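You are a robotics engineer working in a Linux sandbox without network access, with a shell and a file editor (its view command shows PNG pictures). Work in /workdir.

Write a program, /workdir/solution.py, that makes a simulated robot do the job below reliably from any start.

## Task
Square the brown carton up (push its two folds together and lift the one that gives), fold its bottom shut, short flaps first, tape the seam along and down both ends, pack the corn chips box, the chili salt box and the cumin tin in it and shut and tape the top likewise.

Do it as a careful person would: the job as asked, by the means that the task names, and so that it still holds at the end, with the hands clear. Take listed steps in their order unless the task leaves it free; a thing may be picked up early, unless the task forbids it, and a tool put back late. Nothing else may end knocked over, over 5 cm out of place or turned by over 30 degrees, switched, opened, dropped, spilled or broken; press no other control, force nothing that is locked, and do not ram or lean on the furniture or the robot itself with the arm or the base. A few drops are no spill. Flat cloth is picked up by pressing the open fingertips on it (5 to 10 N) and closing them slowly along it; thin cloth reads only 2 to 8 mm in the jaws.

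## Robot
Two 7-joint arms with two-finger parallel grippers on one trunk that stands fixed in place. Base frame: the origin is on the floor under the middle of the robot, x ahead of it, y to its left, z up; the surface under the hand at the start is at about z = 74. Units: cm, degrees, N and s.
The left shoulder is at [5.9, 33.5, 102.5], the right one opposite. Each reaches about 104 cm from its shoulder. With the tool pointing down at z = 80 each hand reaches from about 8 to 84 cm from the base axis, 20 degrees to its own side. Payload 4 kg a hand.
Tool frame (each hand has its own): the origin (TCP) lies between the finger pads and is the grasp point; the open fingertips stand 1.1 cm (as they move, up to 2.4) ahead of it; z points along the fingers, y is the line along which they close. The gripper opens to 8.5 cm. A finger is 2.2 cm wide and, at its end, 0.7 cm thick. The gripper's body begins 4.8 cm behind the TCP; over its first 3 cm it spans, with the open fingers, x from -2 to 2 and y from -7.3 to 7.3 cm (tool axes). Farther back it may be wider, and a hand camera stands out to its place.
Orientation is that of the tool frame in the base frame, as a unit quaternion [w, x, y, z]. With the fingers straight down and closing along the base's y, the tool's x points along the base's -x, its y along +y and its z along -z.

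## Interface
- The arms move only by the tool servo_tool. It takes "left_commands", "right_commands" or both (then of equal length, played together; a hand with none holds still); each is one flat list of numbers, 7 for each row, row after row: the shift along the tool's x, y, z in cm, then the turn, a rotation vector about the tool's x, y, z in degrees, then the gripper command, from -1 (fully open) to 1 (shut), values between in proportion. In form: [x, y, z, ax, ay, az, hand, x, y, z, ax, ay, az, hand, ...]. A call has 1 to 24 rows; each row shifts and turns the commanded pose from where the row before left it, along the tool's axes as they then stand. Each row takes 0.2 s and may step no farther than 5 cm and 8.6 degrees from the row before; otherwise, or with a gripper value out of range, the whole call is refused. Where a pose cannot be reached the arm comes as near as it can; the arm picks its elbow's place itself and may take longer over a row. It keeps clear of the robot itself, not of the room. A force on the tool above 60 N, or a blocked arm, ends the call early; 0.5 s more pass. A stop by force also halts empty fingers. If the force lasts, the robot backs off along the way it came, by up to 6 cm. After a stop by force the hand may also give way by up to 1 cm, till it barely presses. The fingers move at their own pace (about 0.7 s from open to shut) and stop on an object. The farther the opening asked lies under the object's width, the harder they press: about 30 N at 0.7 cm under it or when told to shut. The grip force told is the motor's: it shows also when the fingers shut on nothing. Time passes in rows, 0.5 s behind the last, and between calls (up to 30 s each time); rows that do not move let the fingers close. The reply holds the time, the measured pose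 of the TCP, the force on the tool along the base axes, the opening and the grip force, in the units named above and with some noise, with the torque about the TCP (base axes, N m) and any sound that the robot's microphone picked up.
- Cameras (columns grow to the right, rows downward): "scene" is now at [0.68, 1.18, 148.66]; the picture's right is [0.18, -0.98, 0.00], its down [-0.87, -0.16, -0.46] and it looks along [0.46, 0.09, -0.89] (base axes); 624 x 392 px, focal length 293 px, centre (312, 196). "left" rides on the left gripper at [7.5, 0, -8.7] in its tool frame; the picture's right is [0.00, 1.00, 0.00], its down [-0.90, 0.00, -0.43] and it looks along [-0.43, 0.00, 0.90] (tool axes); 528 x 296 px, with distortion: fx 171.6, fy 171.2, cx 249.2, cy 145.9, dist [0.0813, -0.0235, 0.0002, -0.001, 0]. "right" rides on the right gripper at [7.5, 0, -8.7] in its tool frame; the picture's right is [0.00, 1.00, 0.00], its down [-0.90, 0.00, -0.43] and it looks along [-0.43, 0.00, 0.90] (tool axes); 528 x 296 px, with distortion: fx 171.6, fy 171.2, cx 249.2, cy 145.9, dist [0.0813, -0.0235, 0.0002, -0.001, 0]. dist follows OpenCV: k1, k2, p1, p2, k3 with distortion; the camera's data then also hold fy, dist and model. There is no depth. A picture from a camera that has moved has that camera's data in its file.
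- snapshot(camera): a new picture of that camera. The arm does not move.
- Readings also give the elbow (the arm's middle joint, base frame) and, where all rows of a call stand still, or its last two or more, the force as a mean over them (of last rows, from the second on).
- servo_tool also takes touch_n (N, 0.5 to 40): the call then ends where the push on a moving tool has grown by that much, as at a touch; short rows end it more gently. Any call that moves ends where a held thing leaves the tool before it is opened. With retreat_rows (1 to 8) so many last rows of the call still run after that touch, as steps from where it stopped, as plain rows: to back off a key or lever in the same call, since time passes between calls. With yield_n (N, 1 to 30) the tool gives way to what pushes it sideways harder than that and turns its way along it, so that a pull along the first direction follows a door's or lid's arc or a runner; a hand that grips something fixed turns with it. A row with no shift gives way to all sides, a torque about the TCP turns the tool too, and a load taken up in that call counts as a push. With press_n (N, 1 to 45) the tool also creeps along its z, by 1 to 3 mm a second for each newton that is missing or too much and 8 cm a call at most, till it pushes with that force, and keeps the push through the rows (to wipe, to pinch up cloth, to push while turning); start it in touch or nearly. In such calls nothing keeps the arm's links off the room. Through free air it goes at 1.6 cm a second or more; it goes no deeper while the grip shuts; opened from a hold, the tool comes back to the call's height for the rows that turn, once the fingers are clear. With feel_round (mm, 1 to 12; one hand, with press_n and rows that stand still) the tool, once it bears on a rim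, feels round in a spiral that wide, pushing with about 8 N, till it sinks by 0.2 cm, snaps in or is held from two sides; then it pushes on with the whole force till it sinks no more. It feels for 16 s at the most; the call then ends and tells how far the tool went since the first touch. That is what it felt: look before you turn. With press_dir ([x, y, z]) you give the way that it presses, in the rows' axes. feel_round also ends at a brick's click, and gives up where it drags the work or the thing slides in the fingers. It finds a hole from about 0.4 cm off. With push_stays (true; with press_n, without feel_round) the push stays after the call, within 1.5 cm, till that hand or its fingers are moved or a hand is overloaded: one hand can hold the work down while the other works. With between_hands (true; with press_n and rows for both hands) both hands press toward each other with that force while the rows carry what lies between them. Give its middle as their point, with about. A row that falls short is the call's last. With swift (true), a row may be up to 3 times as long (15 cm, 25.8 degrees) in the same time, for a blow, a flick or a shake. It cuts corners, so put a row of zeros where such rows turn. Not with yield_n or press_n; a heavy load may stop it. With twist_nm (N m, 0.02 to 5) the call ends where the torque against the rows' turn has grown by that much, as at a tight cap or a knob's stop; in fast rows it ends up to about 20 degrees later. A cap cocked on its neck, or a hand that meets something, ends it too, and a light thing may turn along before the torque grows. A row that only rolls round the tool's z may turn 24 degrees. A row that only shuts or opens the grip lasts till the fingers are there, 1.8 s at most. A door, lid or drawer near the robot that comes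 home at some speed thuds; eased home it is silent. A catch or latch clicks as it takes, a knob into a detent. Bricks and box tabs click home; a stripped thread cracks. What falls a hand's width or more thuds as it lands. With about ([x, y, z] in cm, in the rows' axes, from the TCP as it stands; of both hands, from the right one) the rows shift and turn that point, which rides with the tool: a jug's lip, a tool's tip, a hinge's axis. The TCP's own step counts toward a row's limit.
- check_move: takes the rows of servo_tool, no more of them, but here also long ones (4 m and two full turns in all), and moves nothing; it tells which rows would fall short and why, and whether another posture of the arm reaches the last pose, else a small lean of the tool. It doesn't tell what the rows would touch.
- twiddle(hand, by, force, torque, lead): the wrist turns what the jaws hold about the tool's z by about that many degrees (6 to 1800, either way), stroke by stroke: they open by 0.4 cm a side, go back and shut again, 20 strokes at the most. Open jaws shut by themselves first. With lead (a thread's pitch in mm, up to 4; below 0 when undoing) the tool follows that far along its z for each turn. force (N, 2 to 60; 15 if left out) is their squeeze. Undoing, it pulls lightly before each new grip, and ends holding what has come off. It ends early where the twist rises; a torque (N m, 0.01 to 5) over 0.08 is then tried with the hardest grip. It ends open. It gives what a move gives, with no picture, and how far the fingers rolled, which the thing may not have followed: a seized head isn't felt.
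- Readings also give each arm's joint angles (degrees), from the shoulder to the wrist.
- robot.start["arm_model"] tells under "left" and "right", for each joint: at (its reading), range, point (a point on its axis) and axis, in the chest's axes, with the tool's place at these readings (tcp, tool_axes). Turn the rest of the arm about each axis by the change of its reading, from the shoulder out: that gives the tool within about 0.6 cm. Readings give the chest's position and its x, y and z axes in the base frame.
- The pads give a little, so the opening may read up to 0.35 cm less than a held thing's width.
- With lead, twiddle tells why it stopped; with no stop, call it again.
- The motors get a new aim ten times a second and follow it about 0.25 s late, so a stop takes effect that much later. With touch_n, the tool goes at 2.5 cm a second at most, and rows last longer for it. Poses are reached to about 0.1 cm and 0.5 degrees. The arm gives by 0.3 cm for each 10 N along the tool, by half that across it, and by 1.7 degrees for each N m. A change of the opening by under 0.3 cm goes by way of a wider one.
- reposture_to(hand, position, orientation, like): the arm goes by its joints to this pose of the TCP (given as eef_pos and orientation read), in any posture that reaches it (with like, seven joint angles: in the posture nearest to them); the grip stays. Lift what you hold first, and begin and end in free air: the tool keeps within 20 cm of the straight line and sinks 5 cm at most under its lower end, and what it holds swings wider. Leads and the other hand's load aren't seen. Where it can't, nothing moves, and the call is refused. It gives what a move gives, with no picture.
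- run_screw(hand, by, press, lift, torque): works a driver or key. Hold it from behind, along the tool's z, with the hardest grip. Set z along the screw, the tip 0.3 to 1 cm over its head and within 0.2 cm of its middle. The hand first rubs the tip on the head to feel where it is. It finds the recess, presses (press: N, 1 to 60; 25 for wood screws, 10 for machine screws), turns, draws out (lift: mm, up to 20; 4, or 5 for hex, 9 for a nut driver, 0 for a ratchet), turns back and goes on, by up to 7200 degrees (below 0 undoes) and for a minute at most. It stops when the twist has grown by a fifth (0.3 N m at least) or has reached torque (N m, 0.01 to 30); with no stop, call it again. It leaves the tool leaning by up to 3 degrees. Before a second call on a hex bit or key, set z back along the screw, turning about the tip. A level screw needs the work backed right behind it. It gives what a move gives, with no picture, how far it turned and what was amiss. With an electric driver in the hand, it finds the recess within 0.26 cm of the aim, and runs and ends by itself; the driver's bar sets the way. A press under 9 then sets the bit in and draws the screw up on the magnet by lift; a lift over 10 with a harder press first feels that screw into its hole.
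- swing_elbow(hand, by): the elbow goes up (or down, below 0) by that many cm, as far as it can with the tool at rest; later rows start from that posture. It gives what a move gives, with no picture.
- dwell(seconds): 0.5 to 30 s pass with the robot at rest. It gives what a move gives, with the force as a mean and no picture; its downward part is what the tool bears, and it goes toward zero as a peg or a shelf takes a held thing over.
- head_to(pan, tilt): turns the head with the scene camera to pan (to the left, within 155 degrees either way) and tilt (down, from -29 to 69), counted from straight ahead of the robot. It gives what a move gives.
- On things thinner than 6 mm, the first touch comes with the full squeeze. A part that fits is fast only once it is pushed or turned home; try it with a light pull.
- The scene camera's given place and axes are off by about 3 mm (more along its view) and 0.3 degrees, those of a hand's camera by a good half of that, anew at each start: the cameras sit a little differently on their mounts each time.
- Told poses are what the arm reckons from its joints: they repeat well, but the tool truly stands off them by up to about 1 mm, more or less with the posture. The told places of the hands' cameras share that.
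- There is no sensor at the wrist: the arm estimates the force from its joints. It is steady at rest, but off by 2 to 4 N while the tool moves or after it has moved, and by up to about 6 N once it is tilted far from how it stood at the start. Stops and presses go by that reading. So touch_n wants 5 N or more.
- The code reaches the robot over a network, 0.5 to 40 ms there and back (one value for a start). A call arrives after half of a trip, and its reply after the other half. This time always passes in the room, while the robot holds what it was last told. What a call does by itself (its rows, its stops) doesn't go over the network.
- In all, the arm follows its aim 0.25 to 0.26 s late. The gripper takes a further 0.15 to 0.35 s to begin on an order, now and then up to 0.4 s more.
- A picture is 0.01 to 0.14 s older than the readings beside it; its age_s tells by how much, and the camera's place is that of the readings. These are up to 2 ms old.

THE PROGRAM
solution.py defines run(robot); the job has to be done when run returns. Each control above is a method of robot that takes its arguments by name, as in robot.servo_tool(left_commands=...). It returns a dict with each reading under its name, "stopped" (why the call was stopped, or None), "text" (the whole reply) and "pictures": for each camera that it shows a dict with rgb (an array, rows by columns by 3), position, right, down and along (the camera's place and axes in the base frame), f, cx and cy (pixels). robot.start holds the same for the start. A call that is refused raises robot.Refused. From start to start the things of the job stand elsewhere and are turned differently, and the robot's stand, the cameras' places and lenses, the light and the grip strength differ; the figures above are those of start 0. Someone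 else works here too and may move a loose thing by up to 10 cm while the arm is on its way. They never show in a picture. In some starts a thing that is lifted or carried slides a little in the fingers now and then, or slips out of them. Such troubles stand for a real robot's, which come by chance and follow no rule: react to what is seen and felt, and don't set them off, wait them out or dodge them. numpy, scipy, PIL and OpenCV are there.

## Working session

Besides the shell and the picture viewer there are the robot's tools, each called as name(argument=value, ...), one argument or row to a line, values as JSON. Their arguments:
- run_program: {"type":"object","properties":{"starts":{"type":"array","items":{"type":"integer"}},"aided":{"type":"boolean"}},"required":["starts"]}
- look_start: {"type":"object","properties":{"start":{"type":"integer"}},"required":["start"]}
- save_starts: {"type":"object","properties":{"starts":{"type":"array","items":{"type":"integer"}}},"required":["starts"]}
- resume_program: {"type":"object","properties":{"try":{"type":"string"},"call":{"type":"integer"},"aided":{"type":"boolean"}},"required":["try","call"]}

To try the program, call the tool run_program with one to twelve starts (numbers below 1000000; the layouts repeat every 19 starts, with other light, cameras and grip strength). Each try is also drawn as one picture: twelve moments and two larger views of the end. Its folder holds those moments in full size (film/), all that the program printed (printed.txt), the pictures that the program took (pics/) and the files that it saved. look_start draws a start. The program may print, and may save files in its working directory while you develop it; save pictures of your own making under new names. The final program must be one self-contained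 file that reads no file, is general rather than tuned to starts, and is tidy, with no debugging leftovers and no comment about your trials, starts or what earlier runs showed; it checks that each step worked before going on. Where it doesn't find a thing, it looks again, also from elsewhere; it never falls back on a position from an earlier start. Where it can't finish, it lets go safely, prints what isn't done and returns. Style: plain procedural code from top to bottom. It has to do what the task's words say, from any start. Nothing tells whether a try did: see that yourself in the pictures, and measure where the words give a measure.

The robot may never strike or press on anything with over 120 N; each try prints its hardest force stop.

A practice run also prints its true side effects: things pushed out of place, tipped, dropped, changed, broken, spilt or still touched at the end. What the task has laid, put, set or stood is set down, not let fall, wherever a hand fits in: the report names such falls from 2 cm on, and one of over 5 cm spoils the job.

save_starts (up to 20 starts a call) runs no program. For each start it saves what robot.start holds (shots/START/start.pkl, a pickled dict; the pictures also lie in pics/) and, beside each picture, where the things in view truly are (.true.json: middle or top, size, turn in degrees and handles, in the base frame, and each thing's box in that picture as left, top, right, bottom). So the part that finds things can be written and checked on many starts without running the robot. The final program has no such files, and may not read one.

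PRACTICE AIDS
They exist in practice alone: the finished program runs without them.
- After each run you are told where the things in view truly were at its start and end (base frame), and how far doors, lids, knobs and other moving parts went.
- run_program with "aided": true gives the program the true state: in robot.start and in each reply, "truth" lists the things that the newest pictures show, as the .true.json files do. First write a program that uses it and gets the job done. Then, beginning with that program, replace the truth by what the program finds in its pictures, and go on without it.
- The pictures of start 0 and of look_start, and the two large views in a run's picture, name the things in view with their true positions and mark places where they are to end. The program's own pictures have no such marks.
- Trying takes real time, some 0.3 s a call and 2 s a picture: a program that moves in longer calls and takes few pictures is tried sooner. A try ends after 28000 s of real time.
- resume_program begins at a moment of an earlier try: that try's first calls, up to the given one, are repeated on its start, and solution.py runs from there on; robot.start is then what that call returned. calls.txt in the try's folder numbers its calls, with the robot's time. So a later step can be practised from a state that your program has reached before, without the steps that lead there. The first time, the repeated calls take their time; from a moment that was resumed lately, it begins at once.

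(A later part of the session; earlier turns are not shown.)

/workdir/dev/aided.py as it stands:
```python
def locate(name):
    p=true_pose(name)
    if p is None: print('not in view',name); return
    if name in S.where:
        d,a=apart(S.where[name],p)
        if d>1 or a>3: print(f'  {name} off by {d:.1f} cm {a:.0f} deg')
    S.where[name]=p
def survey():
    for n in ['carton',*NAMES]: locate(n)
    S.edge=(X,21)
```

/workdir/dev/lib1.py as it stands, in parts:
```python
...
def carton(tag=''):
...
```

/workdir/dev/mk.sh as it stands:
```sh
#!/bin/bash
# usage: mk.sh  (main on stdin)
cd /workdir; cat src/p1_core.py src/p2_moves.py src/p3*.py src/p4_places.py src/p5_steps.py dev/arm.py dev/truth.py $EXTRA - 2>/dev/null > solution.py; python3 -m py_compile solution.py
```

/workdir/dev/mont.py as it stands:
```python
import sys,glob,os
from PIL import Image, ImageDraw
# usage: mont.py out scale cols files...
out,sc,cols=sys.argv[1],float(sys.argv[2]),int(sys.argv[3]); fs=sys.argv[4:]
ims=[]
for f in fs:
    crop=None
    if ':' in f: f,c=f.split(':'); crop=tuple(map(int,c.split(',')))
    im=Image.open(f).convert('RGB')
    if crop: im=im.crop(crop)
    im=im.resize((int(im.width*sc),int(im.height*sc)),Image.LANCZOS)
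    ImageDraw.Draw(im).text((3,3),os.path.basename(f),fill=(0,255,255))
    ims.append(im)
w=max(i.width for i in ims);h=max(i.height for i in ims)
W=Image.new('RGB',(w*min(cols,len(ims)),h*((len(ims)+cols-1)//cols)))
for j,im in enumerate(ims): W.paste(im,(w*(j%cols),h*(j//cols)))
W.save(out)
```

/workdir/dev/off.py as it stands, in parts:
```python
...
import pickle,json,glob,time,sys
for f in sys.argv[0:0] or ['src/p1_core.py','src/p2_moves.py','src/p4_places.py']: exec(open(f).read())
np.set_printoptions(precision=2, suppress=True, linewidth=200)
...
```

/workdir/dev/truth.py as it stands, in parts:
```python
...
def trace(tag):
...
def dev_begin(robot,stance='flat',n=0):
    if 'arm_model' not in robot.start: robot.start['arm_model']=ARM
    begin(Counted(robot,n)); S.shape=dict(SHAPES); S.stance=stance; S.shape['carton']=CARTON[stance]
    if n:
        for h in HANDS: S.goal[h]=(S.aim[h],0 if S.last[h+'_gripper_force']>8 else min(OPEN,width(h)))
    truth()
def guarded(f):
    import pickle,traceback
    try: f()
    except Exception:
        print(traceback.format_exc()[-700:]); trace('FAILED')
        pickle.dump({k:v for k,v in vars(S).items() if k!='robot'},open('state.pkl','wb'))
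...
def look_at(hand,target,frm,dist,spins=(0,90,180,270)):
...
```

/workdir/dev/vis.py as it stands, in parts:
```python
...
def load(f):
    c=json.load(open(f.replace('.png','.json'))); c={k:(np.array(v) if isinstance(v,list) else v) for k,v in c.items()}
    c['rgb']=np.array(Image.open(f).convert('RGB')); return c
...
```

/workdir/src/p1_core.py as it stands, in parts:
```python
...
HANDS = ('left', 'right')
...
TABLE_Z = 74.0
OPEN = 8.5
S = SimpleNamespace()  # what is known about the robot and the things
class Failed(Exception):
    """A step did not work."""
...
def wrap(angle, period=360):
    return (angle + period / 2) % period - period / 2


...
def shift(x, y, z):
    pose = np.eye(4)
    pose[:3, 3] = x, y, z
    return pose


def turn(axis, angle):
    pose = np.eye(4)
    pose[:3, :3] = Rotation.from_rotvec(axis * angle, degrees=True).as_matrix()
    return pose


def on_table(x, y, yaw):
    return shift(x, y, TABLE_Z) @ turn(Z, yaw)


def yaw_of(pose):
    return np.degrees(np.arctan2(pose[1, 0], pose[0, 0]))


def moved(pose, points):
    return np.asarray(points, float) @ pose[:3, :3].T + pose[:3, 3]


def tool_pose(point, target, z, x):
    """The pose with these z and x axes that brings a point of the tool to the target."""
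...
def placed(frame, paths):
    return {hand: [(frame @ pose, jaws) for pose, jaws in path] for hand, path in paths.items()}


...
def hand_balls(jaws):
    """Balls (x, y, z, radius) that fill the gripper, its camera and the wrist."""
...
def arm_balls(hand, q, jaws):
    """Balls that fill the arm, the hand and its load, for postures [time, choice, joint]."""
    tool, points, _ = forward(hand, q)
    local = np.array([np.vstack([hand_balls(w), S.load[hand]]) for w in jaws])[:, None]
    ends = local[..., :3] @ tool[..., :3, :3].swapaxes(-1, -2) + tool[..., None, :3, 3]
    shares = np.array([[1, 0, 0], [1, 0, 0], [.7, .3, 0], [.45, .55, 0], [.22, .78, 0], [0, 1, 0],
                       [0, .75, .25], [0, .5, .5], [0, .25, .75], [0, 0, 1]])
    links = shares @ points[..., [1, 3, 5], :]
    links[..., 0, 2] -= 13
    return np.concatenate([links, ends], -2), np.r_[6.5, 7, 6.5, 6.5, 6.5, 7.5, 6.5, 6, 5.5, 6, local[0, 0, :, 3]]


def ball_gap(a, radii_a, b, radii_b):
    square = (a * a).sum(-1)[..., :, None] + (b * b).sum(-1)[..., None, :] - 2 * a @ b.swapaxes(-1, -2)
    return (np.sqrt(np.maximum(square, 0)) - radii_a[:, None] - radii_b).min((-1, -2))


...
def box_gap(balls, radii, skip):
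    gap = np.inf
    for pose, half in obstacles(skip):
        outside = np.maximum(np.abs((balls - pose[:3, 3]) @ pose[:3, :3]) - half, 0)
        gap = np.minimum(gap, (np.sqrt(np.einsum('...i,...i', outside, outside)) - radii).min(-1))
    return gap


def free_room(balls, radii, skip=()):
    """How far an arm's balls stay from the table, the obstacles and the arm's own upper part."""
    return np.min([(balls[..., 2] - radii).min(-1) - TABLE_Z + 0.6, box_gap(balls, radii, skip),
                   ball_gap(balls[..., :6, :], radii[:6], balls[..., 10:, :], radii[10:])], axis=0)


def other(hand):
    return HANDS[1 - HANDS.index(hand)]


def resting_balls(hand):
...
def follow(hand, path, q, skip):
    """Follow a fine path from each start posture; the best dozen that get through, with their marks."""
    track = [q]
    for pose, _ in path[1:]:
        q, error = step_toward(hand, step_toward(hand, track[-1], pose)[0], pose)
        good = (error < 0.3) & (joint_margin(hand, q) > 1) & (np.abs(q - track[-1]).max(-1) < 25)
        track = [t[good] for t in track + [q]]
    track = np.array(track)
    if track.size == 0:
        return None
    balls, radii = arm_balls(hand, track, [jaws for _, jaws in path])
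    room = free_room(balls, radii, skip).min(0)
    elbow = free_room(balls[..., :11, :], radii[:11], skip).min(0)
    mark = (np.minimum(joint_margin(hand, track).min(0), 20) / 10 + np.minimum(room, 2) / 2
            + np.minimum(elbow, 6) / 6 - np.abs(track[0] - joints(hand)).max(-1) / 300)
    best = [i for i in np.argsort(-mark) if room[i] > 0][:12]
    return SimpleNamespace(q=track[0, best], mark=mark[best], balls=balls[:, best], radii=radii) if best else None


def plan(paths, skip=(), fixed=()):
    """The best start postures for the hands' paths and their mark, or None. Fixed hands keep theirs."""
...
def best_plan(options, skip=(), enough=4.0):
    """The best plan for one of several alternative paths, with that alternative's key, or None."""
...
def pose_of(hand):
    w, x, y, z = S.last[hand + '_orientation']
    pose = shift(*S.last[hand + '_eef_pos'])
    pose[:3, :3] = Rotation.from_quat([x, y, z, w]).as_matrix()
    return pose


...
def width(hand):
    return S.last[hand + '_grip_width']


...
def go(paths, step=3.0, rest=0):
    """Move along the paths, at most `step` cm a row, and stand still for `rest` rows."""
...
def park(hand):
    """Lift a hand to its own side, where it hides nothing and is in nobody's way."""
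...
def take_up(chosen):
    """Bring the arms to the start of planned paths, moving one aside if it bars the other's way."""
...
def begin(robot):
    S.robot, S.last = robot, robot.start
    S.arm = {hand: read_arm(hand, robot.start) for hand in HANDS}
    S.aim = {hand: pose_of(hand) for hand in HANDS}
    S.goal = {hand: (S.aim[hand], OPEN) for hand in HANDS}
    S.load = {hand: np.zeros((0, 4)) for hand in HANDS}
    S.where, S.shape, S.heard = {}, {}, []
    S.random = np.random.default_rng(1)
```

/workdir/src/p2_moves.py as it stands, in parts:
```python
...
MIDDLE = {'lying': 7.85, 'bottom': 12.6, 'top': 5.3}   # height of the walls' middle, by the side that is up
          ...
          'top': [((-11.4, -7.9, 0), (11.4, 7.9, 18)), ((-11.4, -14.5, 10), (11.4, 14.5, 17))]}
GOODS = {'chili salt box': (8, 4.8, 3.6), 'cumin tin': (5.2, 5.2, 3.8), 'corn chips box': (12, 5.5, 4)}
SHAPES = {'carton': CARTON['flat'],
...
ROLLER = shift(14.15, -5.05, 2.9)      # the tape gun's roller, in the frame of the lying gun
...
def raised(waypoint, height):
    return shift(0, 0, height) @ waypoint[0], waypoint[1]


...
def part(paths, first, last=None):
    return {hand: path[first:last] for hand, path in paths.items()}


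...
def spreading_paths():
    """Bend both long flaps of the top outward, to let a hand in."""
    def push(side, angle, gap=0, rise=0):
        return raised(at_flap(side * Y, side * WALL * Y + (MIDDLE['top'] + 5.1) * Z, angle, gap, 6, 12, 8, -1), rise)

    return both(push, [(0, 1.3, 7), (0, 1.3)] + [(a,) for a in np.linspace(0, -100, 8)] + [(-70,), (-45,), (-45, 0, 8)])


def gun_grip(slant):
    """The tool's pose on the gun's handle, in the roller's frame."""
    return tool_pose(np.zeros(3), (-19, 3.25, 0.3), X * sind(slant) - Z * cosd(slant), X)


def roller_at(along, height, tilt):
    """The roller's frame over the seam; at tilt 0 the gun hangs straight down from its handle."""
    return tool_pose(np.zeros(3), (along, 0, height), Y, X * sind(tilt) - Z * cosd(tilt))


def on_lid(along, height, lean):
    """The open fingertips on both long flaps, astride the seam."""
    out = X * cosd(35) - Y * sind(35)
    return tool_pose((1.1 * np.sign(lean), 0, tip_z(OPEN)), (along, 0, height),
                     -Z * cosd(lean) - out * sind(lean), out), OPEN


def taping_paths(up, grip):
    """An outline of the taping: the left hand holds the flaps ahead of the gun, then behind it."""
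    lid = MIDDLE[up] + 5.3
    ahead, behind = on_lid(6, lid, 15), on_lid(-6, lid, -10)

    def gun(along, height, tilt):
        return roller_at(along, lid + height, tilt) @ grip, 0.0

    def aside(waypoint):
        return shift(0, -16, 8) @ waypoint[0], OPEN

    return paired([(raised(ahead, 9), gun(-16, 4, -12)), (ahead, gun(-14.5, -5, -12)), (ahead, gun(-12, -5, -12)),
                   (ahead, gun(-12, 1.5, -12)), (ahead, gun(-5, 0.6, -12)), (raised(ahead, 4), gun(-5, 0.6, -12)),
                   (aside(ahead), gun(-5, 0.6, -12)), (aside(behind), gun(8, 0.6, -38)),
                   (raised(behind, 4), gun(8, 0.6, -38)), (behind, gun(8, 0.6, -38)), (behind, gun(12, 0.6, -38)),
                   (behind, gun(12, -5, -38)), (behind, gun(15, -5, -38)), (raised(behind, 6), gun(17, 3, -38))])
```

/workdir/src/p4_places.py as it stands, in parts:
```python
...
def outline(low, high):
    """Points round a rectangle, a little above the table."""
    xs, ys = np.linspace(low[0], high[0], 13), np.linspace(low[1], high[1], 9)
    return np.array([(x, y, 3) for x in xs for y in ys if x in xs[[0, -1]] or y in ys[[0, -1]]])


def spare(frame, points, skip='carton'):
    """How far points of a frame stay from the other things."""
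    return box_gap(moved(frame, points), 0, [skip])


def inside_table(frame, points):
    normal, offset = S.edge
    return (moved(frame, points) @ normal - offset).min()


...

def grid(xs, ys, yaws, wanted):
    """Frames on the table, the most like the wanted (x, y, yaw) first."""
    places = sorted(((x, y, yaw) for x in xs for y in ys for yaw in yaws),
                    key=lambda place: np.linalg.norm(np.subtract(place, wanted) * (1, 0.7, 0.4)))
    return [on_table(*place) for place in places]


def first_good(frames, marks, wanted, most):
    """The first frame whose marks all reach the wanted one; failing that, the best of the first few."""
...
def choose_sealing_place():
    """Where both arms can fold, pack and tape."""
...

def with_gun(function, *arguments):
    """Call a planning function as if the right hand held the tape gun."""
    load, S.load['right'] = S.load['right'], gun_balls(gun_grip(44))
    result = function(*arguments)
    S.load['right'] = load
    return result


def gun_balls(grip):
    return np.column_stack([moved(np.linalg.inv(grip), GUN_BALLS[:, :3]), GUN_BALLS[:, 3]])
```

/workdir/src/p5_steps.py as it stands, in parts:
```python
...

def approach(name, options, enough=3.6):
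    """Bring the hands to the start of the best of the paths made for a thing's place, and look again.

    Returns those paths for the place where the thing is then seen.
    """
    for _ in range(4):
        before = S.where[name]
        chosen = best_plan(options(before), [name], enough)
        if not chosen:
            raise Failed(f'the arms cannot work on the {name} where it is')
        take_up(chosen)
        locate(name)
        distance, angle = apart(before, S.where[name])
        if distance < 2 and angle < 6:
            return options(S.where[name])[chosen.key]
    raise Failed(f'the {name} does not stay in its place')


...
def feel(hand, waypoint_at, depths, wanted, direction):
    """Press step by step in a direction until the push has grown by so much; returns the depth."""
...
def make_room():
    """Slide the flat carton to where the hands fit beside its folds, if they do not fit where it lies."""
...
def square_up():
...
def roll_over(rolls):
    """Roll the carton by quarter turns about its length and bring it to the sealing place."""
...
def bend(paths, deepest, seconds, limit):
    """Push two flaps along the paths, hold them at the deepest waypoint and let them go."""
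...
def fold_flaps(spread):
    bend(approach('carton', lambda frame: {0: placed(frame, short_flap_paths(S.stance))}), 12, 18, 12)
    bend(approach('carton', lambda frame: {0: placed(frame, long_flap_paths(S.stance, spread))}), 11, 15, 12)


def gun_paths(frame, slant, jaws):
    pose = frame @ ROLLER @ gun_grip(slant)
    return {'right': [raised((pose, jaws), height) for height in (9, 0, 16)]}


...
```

resume_program(
  try="042_start0",
  call=176,
  aided=true,
)

```text
start 0: the program ran to its end; ended at 408 s after 6 calls; force stops 0; side effects: tape gun is still touched; picture: runs/043_start0/film.png
truly, at the start (base frame, cm): brown carton middle [39.3, -9.0, 74.2], turned -102.0 degrees; corn chips box middle [27.6, 12.2, 76.0], turned -76.0 degrees; brown carton inside top [35.0, -8.1, 81.8], turned -102.0 degrees; chili salt box middle [40.7, 17.2, 75.8], turned 5.0 degrees; cumin tin middle [50.2, 10.6, 75.9], turned -141.0 degrees; brown carton back top flap middle [44.9, -25.5, 75.1], turned to 0.0 degrees (shut 90.0, open 0.0); brown carton back wall middle [36.2, -23.7, 75.1], turned to 178.0 degrees (shut 90.0, open 0.0); brown carton front top flap middle [48.0, -10.9, 74.2], turned to 0.0 degrees (shut 90.0, open 0.0); brown carton left top flap middle [48.4, -7.4, 74.8], turned to 0.0 degrees (shut 90.0, open 0.0); brown carton left wall middle [40.1, -5.6, 74.8], turned to 2.0 degrees (shut 90.0, open 0.0); brown carton back bottom flap middle [27.5, -21.8, 75.1], turned to 0.0 degrees (shut 90.0, open 0.0); brown carton front bottom flap middle [30.7, -7.2, 74.2], turned to 0.0 degrees (shut 90.0, open 0.0); red tape gun middle [47.4, -52.3, 76.9], turned 25.0 degrees; carton leaflet middle [75.8, -6.7, 87.3], turned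 -99.0 degrees; brown carton left bottom flap middle [31.8, -3.8, 74.8], turned to 0.0 degrees (shut 90.0, open 0.0)
truly, at the end (base frame, cm): brown carton middle [31.3, -9.3, 86.6], turned -131.0 degrees; corn chips box middle [27.6, 12.2, 76.0], turned -76.0 degrees; brown carton inside top [37.1, -14.4, 91.1], turned -131.0 degrees; chili salt box middle [40.7, 17.2, 75.8], turned 5.0 degrees; cumin tin middle [50.2, 10.6, 75.9], turned -141.0 degrees; red tape gun middle [41.7, -47.4, 110.4], turned -91.0 degrees; brown carton left bottom flap middle [42.1, -8.7, 91.2], turned to 92.3 degrees (shut 90.0, open 0.0); brown carton front bottom flap middle [34.2, -11.8, 91.7], turned to 90.5 degrees (shut 90.0, open 0.0); brown carton back bottom flap middle [40.2, -16.7, 91.7], turned to 90.4 degrees (shut 90.0, open 0.0); brown carton left wall middle [44.6, -5.8, 86.6], turned to 90.9 degrees (shut 90.0, open 0.0); brown carton right bottom flap middle [32.3, -19.8, 91.1], turned to 93.8 degrees (shut 90.0, open 0.0); brown carton back wall middle [43.1, -19.2, 86.6], turned to 89.1 degrees (shut 90.0, open 0.0); brown carton right wall middle [29.9, -22.7, 86.6], turned to 90.9 degrees (shut 90.0, open 0.0); brown carton front top flap middle [31.4, -9.4, 77.8], turned to 1.2 degrees (shut 90.0, open 0.0); brown carton right top flap middle [29.9, -22.7, 78.2], turned to 0.0 degrees (shut 90.0, open 0.0); carton leaflet middle [75.8, -6.7, 87.3], turned -99.0 degrees
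truly, parts that move: brown carton back top flap turns from 90 (shut) to 0 (open) degrees: 0 at the start, 0 to 0 on the way, 0 at the end; brown carton back wall turns from 90 (shut) to 0 (open) degrees: 178 at the start, 89.1 to 178 on the way, 89.1 at the end; brown carton front top flap turns from 90 (shut) to 0 (open) degrees: 0 at the start, -0.5 to 1.2 on the way, 1.2 at the end; brown carton left top flap turns from 90 (shut) to 0 (open) degrees: 0 at the start, 0 to 0 on the way, 0 at the end; brown carton left wall turns from 90 (shut) to 0 (open) degrees: 2 at the start, 2 to 90.9 on the way, 90.9 at the end; brown carton back bottom flap turns from 90 (shut) to 0 (open) degrees: 0 at the start, 0 to 90.4 on the way, 90.4 at the end; brown carton front bottom flap turns from 90 (shut) to 0 (open) degrees: 0 at the start, 0 to 90.5 on the way, 90.5 at the end; brown carton left bottom flap turns from 90 (shut) to 0 (open) degrees: 0 at the start, 0 to 92.3 on the way, 92.3 at the end
cannot look from [-0.6 -0.8  1. ]
Traceback (most recent call last):
  File "solution.py", line 989, in guarded
    try: f()
         ~^^
  File "solution.py", line 1029, in job
    if look_at('left',moved(F,(11,0,14)),moved(turn(Z,-130),f),22): break
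       ~~~~~~~^^^^^^^^^^^^^^^^^^^^^^^^^^^^^^^^^^^^^^^^^^^^^^^^^^^^
  File "solution.py", line 1009, in look_at
    if c: take_up(c); return snap(hand)
          ~~~~~~~^^^
  File "solution.py", line 438, in take_up
    raise Failed('the arms find no way to their places')
<run_path>.Failed: the arms find no way to their places

FAILED #182 t408 [31.3 -9.3 86.6] y-131 t90 wL91 [-1  1 -1] [ 2  1 -5]
```

resume_program(
  try="041_start0",
  call=177,
  aided=true,
)

```text
start 0: the program ran to its end; ended at 405 s after 6 calls; force stops 0; side effects: tape gun is still touched; picture: runs/044_start0/film.png
truly, at the start (base frame, cm): brown carton middle [39.3, -9.0, 74.2], turned -102.0 degrees; corn chips box middle [27.6, 12.2, 76.0], turned -76.0 degrees; brown carton inside top [35.0, -8.1, 81.8], turned -102.0 degrees; chili salt box middle [40.7, 17.2, 75.8], turned 5.0 degrees; cumin tin middle [50.2, 10.6, 75.9], turned -141.0 degrees; brown carton back top flap middle [44.9, -25.5, 75.1], turned to 0.0 degrees (shut 90.0, open 0.0); brown carton back wall middle [36.2, -23.7, 75.1], turned to 178.0 degrees (shut 90.0, open 0.0); brown carton front top flap middle [48.0, -10.9, 74.2], turned to 0.0 degrees (shut 90.0, open 0.0); brown carton left top flap middle [48.4, -7.4, 74.8], turned to 0.0 degrees (shut 90.0, open 0.0); brown carton left wall middle [40.1, -5.6, 74.8], turned to 2.0 degrees (shut 90.0, open 0.0); brown carton back bottom flap middle [27.5, -21.8, 75.1], turned to 0.0 degrees (shut 90.0, open 0.0); brown carton front bottom flap middle [30.7, -7.2, 74.2], turned to 0.0 degrees (shut 90.0, open 0.0); red tape gun middle [47.4, -52.3, 76.9], turned 25.0 degrees; carton leaflet middle [75.8, -6.7, 87.3], turned -99.0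 degrees; brown carton left bottom flap middle [31.8, -3.8, 74.8], turned to 0.0 degrees (shut 90.0, open 0.0)
truly, at the end (base frame, cm): brown carton middle [31.4, -9.4, 86.6], turned -131.0 degrees; corn chips box middle [27.6, 12.2, 76.0], turned -76.0 degrees; brown carton inside top [37.2, -14.4, 91.1], turned -131.0 degrees; chili salt box middle [40.7, 17.2, 75.8], turned 5.0 degrees; cumin tin middle [50.2, 10.6, 75.9], turned -141.0 degrees; red tape gun middle [41.7, -47.4, 110.3], turned -90.0 degrees; brown carton left bottom flap middle [42.2, -8.7, 91.2], turned to 91.2 degrees (shut 90.0, open 0.0); brown carton front bottom flap middle [34.3, -11.9, 91.7], turned to 90.4 degrees (shut 90.0, open 0.0); brown carton back bottom flap middle [40.3, -16.7, 91.7], turned to 90.4 degrees (shut 90.0, open 0.0); brown carton left wall middle [44.6, -5.8, 86.6], turned to 90.9 degrees (shut 90.0, open 0.0); brown carton right bottom flap middle [32.5, -19.9, 91.1], turned to 93.8 degrees (shut 90.0, open 0.0); brown carton back wall middle [43.2, -19.2, 86.6], turned to 89.1 degrees (shut 90.0, open 0.0); brown carton right wall middle [30.0, -22.8, 86.6], turned to 90.9 degrees (shut 90.0, open 0.0); brown carton front top flap middle [31.4, -9.4, 77.8], turned to 0.9 degrees (shut 90.0, open 0.0); brown carton right top flap middle [30.0, -22.8, 78.2], turned to 0.0 degrees (shut 90.0, open 0.0); carton leaflet middle [75.8, -6.7, 87.3], turned -99.0 degrees
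truly, parts that move: brown carton back top flap turns from 90 (shut) to 0 (open) degrees: 0 at the start, 0 to 0 on the way, 0 at the end; brown carton back wall turns from 90 (shut) to 0 (open) degrees: 178 at the start, 89.1 to 178 on the way, 89.1 at the end; brown carton front top flap turns from 90 (shut) to 0 (open) degrees: 0 at the start, 0 to 0.9 on the way, 0.9 at the end; brown carton left top flap turns from 90 (shut) to 0 (open) degrees: 0 at the start, 0 to 0 on the way, 0 at the end; brown carton left wall turns from 90 (shut) to 0 (open) degrees: 2 at the start, 2 to 90.9 on the way, 90.9 at the end; brown carton back bottom flap turns from 90 (shut) to 0 (open) degrees: 0 at the start, 0 to 90.4 on the way, 90.4 at the end; brown carton front bottom flap turns from 90 (shut) to 0 (open) degrees: 0 at the start, 0 to 90.4 on the way, 90.4 at the end; brown carton left bottom flap turns from 90 (shut) to 0 (open) degrees: 0 at the start, 0 to 91.2 on the way, 91.2 at the end
cannot look from [-0.6 -0.8  1. ]
Traceback (most recent call last):
  File "solution.py", line 989, in guarded
    try: f()
         ~^^
  File "solution.py", line 1029, in job
    if look_at('left',moved(F,(11,0,14)),moved(turn(Z,-130),f),22): break
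       ~~~~~~~^^^^^^^^^^^^^^^^^^^^^^^^^^^^^^^^^^^^^^^^^^^^^^^^^^^^
  File "solution.py", line 1009, in look_at
    if c: take_up(c); return snap(hand)
          ~~~~~~~^^^
  File "solution.py", line 438, in take_up
    raise Failed('the arms find no way to their places')
<run_path>.Failed: the arms find no way to their places

FAILED #182 t405 [31.4 -9.4 86.6] y-131 t90 wL91 [-1  1 -1] [ 2  1 -5]
```

```bash
cd /workdir && python3 dev/mont.py view/a.png 1.6 2 $(ls runs/04[34]_start0/pics/*left.png | grep -v /000_)
```

```text
ls: cannot access 'runs/04[34]_start0/pics/*left.png': No such file or directory
Traceback (most recent call last):
  File "/workdir/dev/mont.py", line 14, in <module>
    w=max(i.width for i in ims);h=max(i.height for i in ims)
ValueError: max() iterable argument is empty
```

```bash
cd /workdir && cat dev/off.py && python3 - <<'EOF'
import re
p='src/p1_core.py'; s=open(p).read()
s=s.replace("""    room = free_room(balls, radii, skip).min(0)
    elbow = free_room(balls[..., :11, :], radii[:11], skip).min(0)
""","""    elbow = free_room(balls[..., :11, :], radii[:11], set(skip) - {'carton'}).min(0)
    room = np.minimum(free_room(balls, radii, skip).min(0), elbow)
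""")
s=s.replace("""    links[..., 0, 2] -= 13
    return np.concatenate([links, ends], -2), np.r_[6.5, 7, 6.5, 6.5, 6.5, 7.5, 6.5, 6, 5.5, 6, local[0, 0, :, 3]]""","""    links[..., 0, 2] -= 13
    return np.concatenate([links, ends], -2), np.r_[6.5, 7, 6.5, 6.5, 6.5, 7.5, 6.5, 6, 5.5, 6, local[0, 0, :, 3]]""")
s=s.replace("""def free_room(balls, radii, skip=()):
    \"\"\"How far an arm's balls stay from the table, the obstacles and the arm's own upper part.\"\"\"
    return np.min([(balls[..., 2] - radii).min(-1) - TABLE_Z + 0.6, box_gap(balls, radii, skip),
                   ball_gap(balls[..., :6, :], radii[:6], balls[..., 10:, :], radii[10:])], axis=0)
""","""def free_room(balls, radii, skip=()):
    \"\"\"How far an arm's balls stay from the table, the obstacles and the arm's own upper part.\"\"\"
    return np.min([(balls[..., 2] - radii).min(-1) - TABLE_Z + 0.6, box_gap(balls, radii, skip),
                   ball_gap(balls[..., :6, :], radii[:6], balls[..., 9:, :], radii[9:])], axis=0)


def hand_room(waypoint, skip):
    balls = hand_balls(waypoint[1])
    return box_gap(moved(waypoint[0], balls[:, :3]), balls[:, 3], skip)
""")
s=s.replace("balls[..., :11, :], radii[:11], set(skip)","balls[..., :10, :], radii[:10], set(skip)")
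open(p,'w').write(s)

p='src/p2_moves.py'; s=open(p).read()
i=s.index('def taping_paths')
s=s[:i]+'''def beside_lid(along, height, lean):
    pose, jaws = on_lid(along, height, lean)
    return shift(0, -16, 8) @ pose, jaws


def taping_paths(up, grip):
    """An outline of the taping: the left hand holds the flaps ahead of the gun, then behind it."""
    lid = MIDDLE[up] + 5.3
    ahead, behind = (6, lid, 15), (-6, lid, -10)
    left = ([raised(on_lid(*ahead), 9)] + [on_lid(*ahead)] * 4 + [raised(on_lid(*ahead), 4)]
            + [beside_lid(*ahead), beside_lid(*behind), raised(on_lid(*behind), 4)]
            + [on_lid(*behind)] * 5 + [raised(on_lid(*behind), 9)])
    right = [(-16, 4, FIRST), (-14.5, -LEG, FIRST), (-12, -LEG, FIRST), (-12, 1.5, FIRST)] + [(-5, 1, FIRST)] * 3 \\
        + [(8, 1, CUTTING)] * 3 + [(12, 1, LAST), (12, -LEG, LAST), (12, -LEG, CUTTING), (15, -LEG, CUTTING),
                                   (17, 4, CUTTING)]
    return {'left': left, 'right': [(roller_at(x, lid + z, tilt) @ grip, 0.0) for x, z, tilt in right]}


def gun_paths(frame, grip, jaws):
    return {'right': [raised((frame @ ROLLER @ grip, jaws), height) for height in (9, 0, 14)]}


def packing_path(name, frame, carton, spin, facing, way):
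    """Take one of the goods from above and set it down at its place across the carton's middle."""
    _, breadth, height = GOODS[name]
    across, level, offset = PACKED[name]
    jaws = breadth + 2

    def grasp(at, side):
        return at @ tool_pose(np.zeros(3), (-side * offset, 0, height - 1.2), -Z, side * X)

    pick = grasp(frame @ turn(Z, spin), 1)
    place = grasp(carton @ shift(0, across, level) @ turn(Z, 90), facing)
    high, over = (shift(0, 0, TABLE_Z + 25 - pose[2, 3]) @ pose for pose in (pick, place))
    angle = wrap(yaw_of(over) - yaw_of(high))
    angle -= 360 * np.sign(angle) * way
    between = [shift(*(over - high)[:3, 3] * k / 3) @ high @ turn(Z, -angle * k / 3) for k in range(4)]
    return ([raised((pick, jaws), 11), (pick, jaws)] + [(pose, 0.0) for pose in [pick, *between, place]]
            + [(place, breadth + 1.2), (over, breadth + 1.2)])
'''
s=s.replace("GOODS = {'chili salt box': (8, 4.8, 3.6), 'cumin tin': (5.2, 5.2, 3.8), 'corn chips box': (12, 5.5, 4)}",
"""GOODS = {'corn chips box': (12, 5.5, 4), 'chili salt box': (8, 4.8, 3.6), 'cumin tin': (5.2, 5.2, 3.8)}
# where the goods go: across the carton, at what level, and how far off their middle they are held
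PACKED = {'corn chips box': (0, 0.4, 2), 'chili salt box': (-2.9, 4.4, 0), 'cumin tin': (4.1, 4.4, 0)}
LEG = 5.0                              # how far the tape runs down each end
FIRST, LAST, CUTTING = -12, -54, -37   # the gun's tilt on the first end, on the last end and for the cut""")
open(p,'w').write(s)

p='src/p4_places.py'; s=open(p).read()
s=s.replace('''def grid(xs''','''def packing_options(name, frame, carton):
    spins = range(0, 360, 45 if name == 'cumin tin' else 180)
    paths = {(spin, facing, way): packing_path(name, frame, carton, spin, facing, way)
             for way in (0, 1) for spin in spins for facing in (1, -1)}
    return {key: {'left': path} for key, path in paths.items() if hand_room(path[1], [name]) > 0}


def grid(xs''')
s=s.replace('''def with_gun(''','''def choose_gun_place():
    """Where the gun is out of the arms' way while they turn the carton."""
    def marks(frame):
        yield plan(gun_paths(frame, gun_grip(42), 5.5))

    rim = outline((-15.4, -6.3), (15.4, 6.3))
    frames = [frame for frame in grid(range(38, 100, 4), range(-78, -30, 4), range(-15, 61, 15), (52, -72, 0))
              if 4 < inside_table(frame, rim) < 25 and spare(frame, rim, 'tape gun') > 12]
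    return first_good(frames, marks, 3.6, 30)


def with_gun(''')
open(p,'w').write(s)

p='src/p5_steps.py'; s=open(p).read()
i=s.index('def gun_paths')
s=s[:i]+'''def spread_flaps():
    bend(approach('carton', lambda frame: {0: placed(frame, spreading_paths())}), 9, 10, 10)


def take_gun():
    path = approach('tape gun', lambda frame: {0: gun_paths(frame, gun_grip(40), 5.5)})['right']
    go({'right': path[:2]}, 1.5)
    go({'right': [(path[1][0], 0)]}, rest=6)
    go({'right': [(path[2][0], 0)]}, 1.0, 2)
    trace('gun')
    if not 1.6 < width('right') < 2.8:
        raise Failed('the tape gun is not in the hand')
    S.grip = gun_grip(44)
    S.load['right'] = gun_balls(S.grip)
    if S.home is None:
        S.home = S.where['tape gun']
    del S.where['tape gun']


def lay_gun(frame):
    above, down, _ = gun_paths(frame, S.grip, 0)['right']
    chosen = plan({'right': [raised(above, 3), raised(down, 3.5)]})
    if not chosen:
        raise Failed('the tape gun cannot be laid down')
    take_up(chosen)
    go({'right': [raised(down, 2)]}, 1.5)
    depth = feel('right', lambda d: raised(down, -d), np.arange(-1.5, 1.1, 0.25), 6, -Z)
    pose = raised(down, -depth)[0]
    go({'right': [(pose, 5.5)]}, rest=5)
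    go({'right': [raised((pose, 5.5), 12)]}, 1.0)
    S.load['right'], S.where['tape gun'] = np.zeros((0, 4)), frame
    locate('tape gun')
    trace('laid')


def heard(sound):
    return ' '.join(S.heard).count(sound)


def tape():
    """Tape up the first end, along the seam and down the last end, and cut the tape."""
    approach('carton', lambda frame: {0: placed(frame, taping_paths(S.stance, S.grip))})
    lid = S.where['carton'] @ shift(0, 0, MIDDLE[S.stance] + 5.3)

    def gun(along, height, tilt):
        return lid @ roller_at(along, height, tilt) @ S.grip, 0.0

    def roll(*spots, step=0.5):
        go({'right': [gun(*spot) for spot in spots]}, step, 2)
        trace(f'roll {np.round(spots[-1],1)} {np.round(roller(),2).tolist()}')

    def roller():
        return (np.linalg.inv(lid) @ pose_of('right') @ np.linalg.inv(S.grip))[:3, 3]

    def meet_end(side, height, tilt, first):
        """Bring the roller against an end wall till the arm gives; returns where it is then told to be."""
        roll((side * first, height, tilt))
        free = min(side * roller()[0] - first, 0.3)
        for along in np.arange(first - 0.25, 9.5, -0.25):
            roll((side * along, height, tilt))
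            if side * roller()[0] - along - free > 0.6:
                return side * along
        raise Failed('the roller does not meet the end of the carton')

    def left(make, along, height, lean):
        pose, jaws = make(along, height, lean)
        return lid @ pose, jaws

    def hold_lid(along, lean):
        go({'left': [left(on_lid, along, 5.5, lean)]}, 1.5)
        feel('left', lambda d: left(on_lid, along, -d, lean), [-5.5, *np.arange(0.2, 2.2, 0.3)], 12, -Z)

    hold_lid(6, 15)
    roll((-14.5, 2, FIRST), (-14, -LEG, FIRST), step=1.5)
    first = meet_end(-1, -LEG, FIRST, 13.4)
    roll((first, 0, FIRST), (first, 1.5, FIRST), (first + 1.3, 1.7, FIRST), step=0.4)
    top = -feel('right', lambda d: gun(first + 1.3, -d, FIRST), np.arange(-1.7, 0.5, 0.15), 6, -Z)
    roll((-5, top, FIRST))
    go({'left': [left(on_lid, 6, 4, 15)]}, 0.7)
    go({'left': [left(beside_lid, 6, 0, 15), left(beside_lid, -6, 0, -10)]})
    roll((8, top, CUTTING))
    hold_lid(-6, -10)
    last = first + 23.6
    roll((last - 0.5, top, LAST), (last, top - 0.15, LAST), (last + 0.4, top - 0.45, LAST), (last + 0.7, top - 1, LAST),
         step=0.3)
    last = meet_end(1, top - 1.8, LAST, last + 0.7)
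    roll((last, -LEG, LAST), step=0.4)
    S.heard = []
    for tilt in range(-46, -27, 3):
        go({'right': [gun(last, -LEG, tilt)]}, 0.5, 3)
        cut = heard('snap')
        trace(f'cut {tilt} {np.round(roller(),2).tolist()}')
        if cut:
            break
    roll((last + 3.5, -LEG, tilt))
    roll((17, 4, CUTTING), step=1.5)
    go({'left': [left(on_lid, -6, 9, -10)]}, 1.0)
    trace('taped')


def pack(name):
    path = approach(name, lambda frame: packing_options(name, frame, S.where['carton']), skip=['carton'])['left']
    go({'left': path[:2]}, 1.2)
    go({'left': path[2:3]}, rest=5)
    go({'left': path[3:7]}, 1.5, 2)
    trace(f'carried {width("left")}')
    del S.where[name]
    go({'left': [raised(path[7], 2)]}, 1.0)
    depth = feel('left', lambda d: raised(path[7], -d), np.arange(-1.2, 1.3, 0.3), 4, -Z)
    go({'left': [raised(path[8], -depth)]}, rest=4)
    go({'left': path[9:]}, 1.0)
    trace('packed')
'''
s=s.replace("def approach(name, options, enough=3.6):","def approach(name, options, enough=3.6, skip=()):").replace("best_plan(options(before), [name], enough)","best_plan(options(before), [name, *skip], enough)")
open(p,'w').write(s)
p='src/p1_core.py'; s=open(p).read()
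s=s.replace("S.where, S.shape, S.heard = {}, {}, []","S.where, S.shape, S.heard, S.home = {}, {}, [], None")
open(p,'w').write(s)
EOF
```

```text
# offline harness
import pickle,json,glob,time,sys
for f in sys.argv[0:0] or ['src/p1_core.py','src/p2_moves.py','src/p4_places.py']: exec(open(f).read())
np.set_printoptions(precision=2, suppress=True, linewidth=200)
def things(s):
    th={}
    for f in glob.glob(f'shots/{s}/pics/*.true.json'):
        for t in json.load(open(f))['things']: th[t['name']]=t
    return th
def fake(s):
    st=pickle.load(open(f'shots/{s}/start.pkl','rb'))
    begin(SimpleNamespace(start=st)); return things(s)
def why(paths,skip=()):
    out=[]
    for h,path in subdivide(paths,3,7).items():
        q=postures(h,path[0][0]); 
        if not len(q): out.append(h[0]+':nostart'); continue
        tr=[q]; er=[]
        for p,_ in path[1:]:
            q,e=step_toward(h,step_toward(h,q,p)[0],p); tr.append(q); er.append(e)
        tr=np.array(tr); er=np.max(er,0); a=S.arm[h]; M=np.minimum(tr-a.low,a.high-tr); m=M.min((0,2))
        b,r=arm_balls(h,tr,[j for _,j in path]); R=free_room(b,r,skip); room=R.min(0)
        i=np.argmax(np.minimum(m/5,room)-10*er); t,j=np.unravel_index(M[:,i].argmin(),M[:,i].shape)
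        k=R[:,i].argmin(); kb=np.argmin([free_room(b[k,i][[0]*8+[n]] *np.r_[[0]*8,1][:,None]+np.r_[[1]*8,0][:,None]*np.array([50,0,300]),r[[0]*8+[n]],skip) for n in range(len(r))])
        out.append(f'{h[0]}: m{m[i]:.0f} j{j+1}={tr[t,i,j]:.0f}@{t}/{len(tr)} room{room[i]:.1f}@{k} ball{kb} err{er[i]:.1f} step{np.abs(np.diff(tr[:,i],axis=0)).max():.0f}')
    return ' | '.join(out)
NAMES={'carton':'brown carton','tape gun':'red tape gun','leaflet':'carton leaflet',**{n:n for n in GOODS}}
def world(s):
    th=fake(s); S.shape=dict(SHAPES)
    if s==1: th['carton leaflet']=dict(centre=[93,-13],yaw=-82)
    if s==18: th['carton leaflet']=dict(centre=[86,-26],yaw=-79)
    if s==10 and 'red tape gun' not in th: th['red tape gun']=dict(centre=[89,-30],yaw=40)
    for n,t in NAMES.items():
        if t in th: S.where[n]=on_table(*th[t]['centre'][:2],th[t]['yaw'])
        else: print('missing',s,n)
    n=46 if s==10 else 0
    S.edge=(np.array([cosd(n),sind(n),0]),14.3 if s==10 else {1:31,2:22,3:20,4:21,5:21,6:21,7:25,8:26,9:25,11:21,12:25,13:22,14:26,15:21,16:21,17:20,18:31}.get(s,22))
def restore(run=None):
    f=sorted(glob.glob(f'runs/{run or ""}*/**/state.pkl',recursive=True))[-1]; print(f); vars(S).update(pickle.load(open(f,'rb')))
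```

```bash
cd /workdir && cat > dev/job.py <<'EOF'
def seal(spread):
    fold_flaps(spread); take_gun(); tape()
def whole():
    survey(); make_room(); square_up()
    S.sealing=choose_sealing_place(); print('sealing',S.sealing[:2,3],yaw_of(S.sealing))
    roll_over([('lying','bottom',-90)])
    seal(0); lay_gun(choose_gun_place())
    roll_over([('bottom','lying',90),('lying','top',90)])
    spread_flaps()
    for n in GOODS: pack(n)
    seal(60); lay_gun(S.home)
    for h in HANDS: park(h)
EOF
EXTRA="dev/aided.py dev/job.py" dev/mk.sh <<'EOF'
SHOWN=()
def run(robot):
    dev_begin(robot,'bottom',103); survey(); S.where['leaflet']=on_table(75.8,-6.7,-99); S.where['tape gun']=on_table(47.4,-52.3,25)
    def job():
        take_gun(); tape()
        g=choose_gun_place(); print(g[:2,3],yaw_of(g)); lay_gun(g)
        F=S.where['carton']; S.shape['carton']=[((-11.4,-7.9,0),(11.4,7.9,18))]; S.goal['right']=(S.goal['right'][0],OPEN)
        for f in ((1,0,.8),(1,.7,1),(1,0,2)):
            if look_at('right',moved(F,(11,0,14)),moved(turn(Z,-130),f),22): break
    guarded(job)
EOF
```

```text
(no output)
```

resume_program(
  try="036_start0",
  call=103,
  aided=true,
)

```text
start 0: the program ran to its end; ended at 390 s after 61 calls; force stops 0; side effects: tape gun is still touched; picture: runs/045_start0/film.png
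truly, at the start (base frame, cm): brown carton middle [39.3, -9.0, 74.2], turned -102.0 degrees; corn chips box middle [27.6, 12.2, 76.0], turned -76.0 degrees; brown carton inside top [35.0, -8.1, 81.8], turned -102.0 degrees; chili salt box middle [40.7, 17.2, 75.8], turned 5.0 degrees; cumin tin middle [50.2, 10.6, 75.9], turned -141.0 degrees; brown carton back top flap middle [44.9, -25.5, 75.1], turned to 0.0 degrees (shut 90.0, open 0.0); brown carton back wall middle [36.2, -23.7, 75.1], turned to 178.0 degrees (shut 90.0, open 0.0); brown carton front top flap middle [48.0, -10.9, 74.2], turned to 0.0 degrees (shut 90.0, open 0.0); brown carton left top flap middle [48.4, -7.4, 74.8], turned to 0.0 degrees (shut 90.0, open 0.0); brown carton left wall middle [40.1, -5.6, 74.8], turned to 2.0 degrees (shut 90.0, open 0.0); brown carton back bottom flap middle [27.5, -21.8, 75.1], turned to 0.0 degrees (shut 90.0, open 0.0); brown carton front bottom flap middle [30.7, -7.2, 74.2], turned to 0.0 degrees (shut 90.0, open 0.0); red tape gun middle [47.4, -52.3, 76.9], turned 25.0 degrees; carton leaflet middle [75.8, -6.7, 87.3], turned -99.0 degrees; brown carton left bottom flap middle [31.8, -3.8, 74.8], turned to 0.0 degrees (shut 90.0, open 0.0)
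truly, at the end (base frame, cm): brown carton middle [31.7, -9.6, 86.6], turned -131.0 degrees; corn chips box middle [27.6, 12.2, 76.0], turned -76.0 degrees; brown carton inside top [37.5, -14.6, 91.1], turned -131.0 degrees; chili salt box middle [40.7, 17.2, 75.8], turned 5.0 degrees; cumin tin middle [50.2, 10.6, 75.9], turned -141.0 degrees; red tape gun middle [23.6, -31.1, 109.9], turned 49.0 degrees; brown carton left bottom flap middle [42.5, -9.0, 91.2], turned to 91.4 degrees (shut 90.0, open 0.0); brown carton front bottom flap middle [34.6, -12.1, 91.7], turned to 90.4 degrees (shut 90.0, open 0.0); brown carton back bottom flap middle [40.7, -16.9, 91.7], turned to 90.4 degrees (shut 90.0, open 0.0); brown carton right bottom flap middle [32.7, -20.0, 91.1], turned to 93.8 degrees (shut 90.0, open 0.0); brown carton left wall middle [45.0, -6.1, 86.6], turned to 91.3 degrees (shut 90.0, open 0.0); brown carton back wall middle [43.5, -19.4, 86.6], turned to 88.7 degrees (shut 90.0, open 0.0); brown carton right wall middle [30.3, -23.0, 86.6], turned to 91.3 degrees (shut 90.0, open 0.0); brown carton left top flap middle [45.0, -6.1, 78.2], turned to -0.0 degrees (shut 90.0, open 0.0); brown carton front top flap middle [31.7, -9.6, 77.8], turned to 0.1 degrees (shut 90.0, open 0.0); brown carton back top flap middle [43.5, -19.3, 77.8], turned to 1.4 degrees (shut 90.0, open 0.0)
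truly, parts that move: brown carton back top flap turns from 90 (shut) to 0 (open) degrees: 0 at the start, -0.2 to 1.9 on the way, 1.4 at the end; brown carton back wall turns from 90 (shut) to 0 (open) degrees: 178 at the start, 47.1 to 178 on the way, 88.7 at the end; brown carton front top flap turns from 90 (shut) to 0 (open) degrees: 0 at the start, -0.3 to 1.4 on the way, 0.1 at the end; brown carton left top flap turns from 90 (shut) to 0 (open) degrees: 0 at the start, 0 to 0 on the way, -0 at the end; brown carton left wall turns from 90 (shut) to 0 (open) degrees: 2 at the start, 2 to 132.9 on the way, 91.3 at the end; brown carton back bottom flap turns from 90 (shut) to 0 (open) degrees: 0 at the start, 0 to 90.4 on the way, 90.4 at the end; brown carton front bottom flap turns from 90 (shut) to 0 (open) degrees: 0 at the start, 0 to 90.4 on the way, 90.4 at the end; brown carton left bottom flap turns from 90 (shut) to 0 (open) degrees: 0 at the start, 0 to 150 on the way, 91.4 at the end
[ 3  1 -4] rip
feel -1.55 #136 t324 [31.6 -9.7 86.6] y-131 t90 wL91 [ 1 -1 13] [ 2  1 -5] 
feel -1.40 #137 t325 [31.6 -9.7 86.6] y-131 t90 wL91 [ 1 -1 13] [ 0  0 -6] 
feel -1.25 #138 t327 [31.6 -9.7 86.6] y-131 t90 wL91 [ 1 -1 13] [ 0  1 -2] 
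feel -1.10 #139 t328 [31.6 -9.7 86.6] y-131 t90 wL91 [ 1 -1 13] [0 1 1] rip
feel -0.95 #140 t330 [31.6 -9.7 86.6] y-131 t90 wL91 [ 2 -1 13] [0 2 5] 
roll [ -5.   1. -12.] [-5.24, 0.06, 1.28] #141 t333 [31.6 -9.7 86.6] y-131 t90 wL91 [ 2 -1 12] [2 0 2] rip, rip
roll [  8.   1. -37.] [7.63, -0.0, 1.19] #146 t349 [31.6 -9.7 86.6] y-131 t90 wL91 [ 0  1 -1] [ 2  2 -1] rip, rip, rip rip, rip, rip
feel 0.20 #149 t358 [31.6 -9.7 86.6] y-131 t90 wL91 [0 1 4] [2 0 1] 
feel 0.50 #150 t359 [31.6 -9.7 86.6] y-131 t90 wL91 [-1  1  9] [2 1 1] 
feel 0.80 #151 t360 [31.6 -9.7 86.6] y-131 t90 wL91 [ 0  2 12] [2 0 1] 
roll [ 12.4  -0.  -54. ] [12.54, 0.04, -0.32] #153 t369 [31.6 -9.8 86.6] y-131 t90 wL91 [ 0  2 11] [ 0  1 -6] rip, rip
roll [ 12.4  -0.8 -54. ] [12.54, 0.01, -1.12] #154 t370 [31.6 -9.8 86.6] y-131 t90 wL91 [ 0  2 11] [-1  0 -5] 
roll [ 12.2  -0.8 -54. ] [12.49, -0.04, -1.23] #155 t372 [31.6 -9.8 86.6] y-131 t90 wL91 [ 0  1 11] [-3 -3 -6] rip
roll [ 11.9  -0.8 -54. ] [12.42, -0.08, -1.33] #156 t373 [31.7 -9.8 86.7] y-131 t90 wL91 [ 1  1 10] [-4 -3 -7] 
roll [ 11.6  -0.8 -54. ] [12.32, -0.15, -1.44] #157 t374 [31.7 -9.7 86.7] y-131 t90 wL91 [ 1  1 12] [-4 -5 -6] 
roll [ 11.4  -0.8 -54. ] [12.2, -0.15, -1.54] #158 t375 [31.7 -9.7 86.7] y-131 t90 wL91 [ 2  2 12] [-4 -6 -5] 
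roll [ 11.4  -5.  -54. ] [12.16, -0.1, -5.68] #159 t378 [31.8 -9.6 86.6] y-131 t90 wL91 [ 3  2 11] [-4 -4 -5] rip, rip
cut -46 [12.08, -0.05, -5.54] #160 t381 [31.8 -9.6 86.6] y-131 t90 wL91 [ 2  2 12] [-1 -3 -5] 
cut -43 [12.16, -0.06, -5.52] #161 t382 [31.8 -9.6 86.6] y-131 t90 wL91 [ 2  2 12] [-3 -5 -7] snap
roll [ 14.9  -5.  -43. ] [14.92, -0.06, -5.19] #162 t385 [31.8 -9.6 86.6] y-131 t90 wL91 [ 3  2 12] [ 0  0 -5] 
roll [ 17   4 -37] [16.99, 0.0, 3.91] #163 t387 [31.8 -9.6 86.6] y-131 t90 wL91 [ 2  3 12] [ 2  2 -6] 
taped #164 t390 [31.7 -9.6 86.6] y-131 t90 wL91 [ 0  0 -1] [ 1  0 -6] 
Traceback (most recent call last):
  File "solution.py", line 1124, in guarded
    try: f()
         ~^^
  File "solution.py", line 1173, in job
    g=choose_gun_place(); print(g[:2,3],yaw_of(g)); lay_gun(g)
                                ~^^^^^^
TypeError: 'NoneType' object is not subscriptable

FAILED #164 t390 [31.7 -9.6 86.6] y-131 t90 wL91 [ 0  0 -1] [ 1  0 -6]
```

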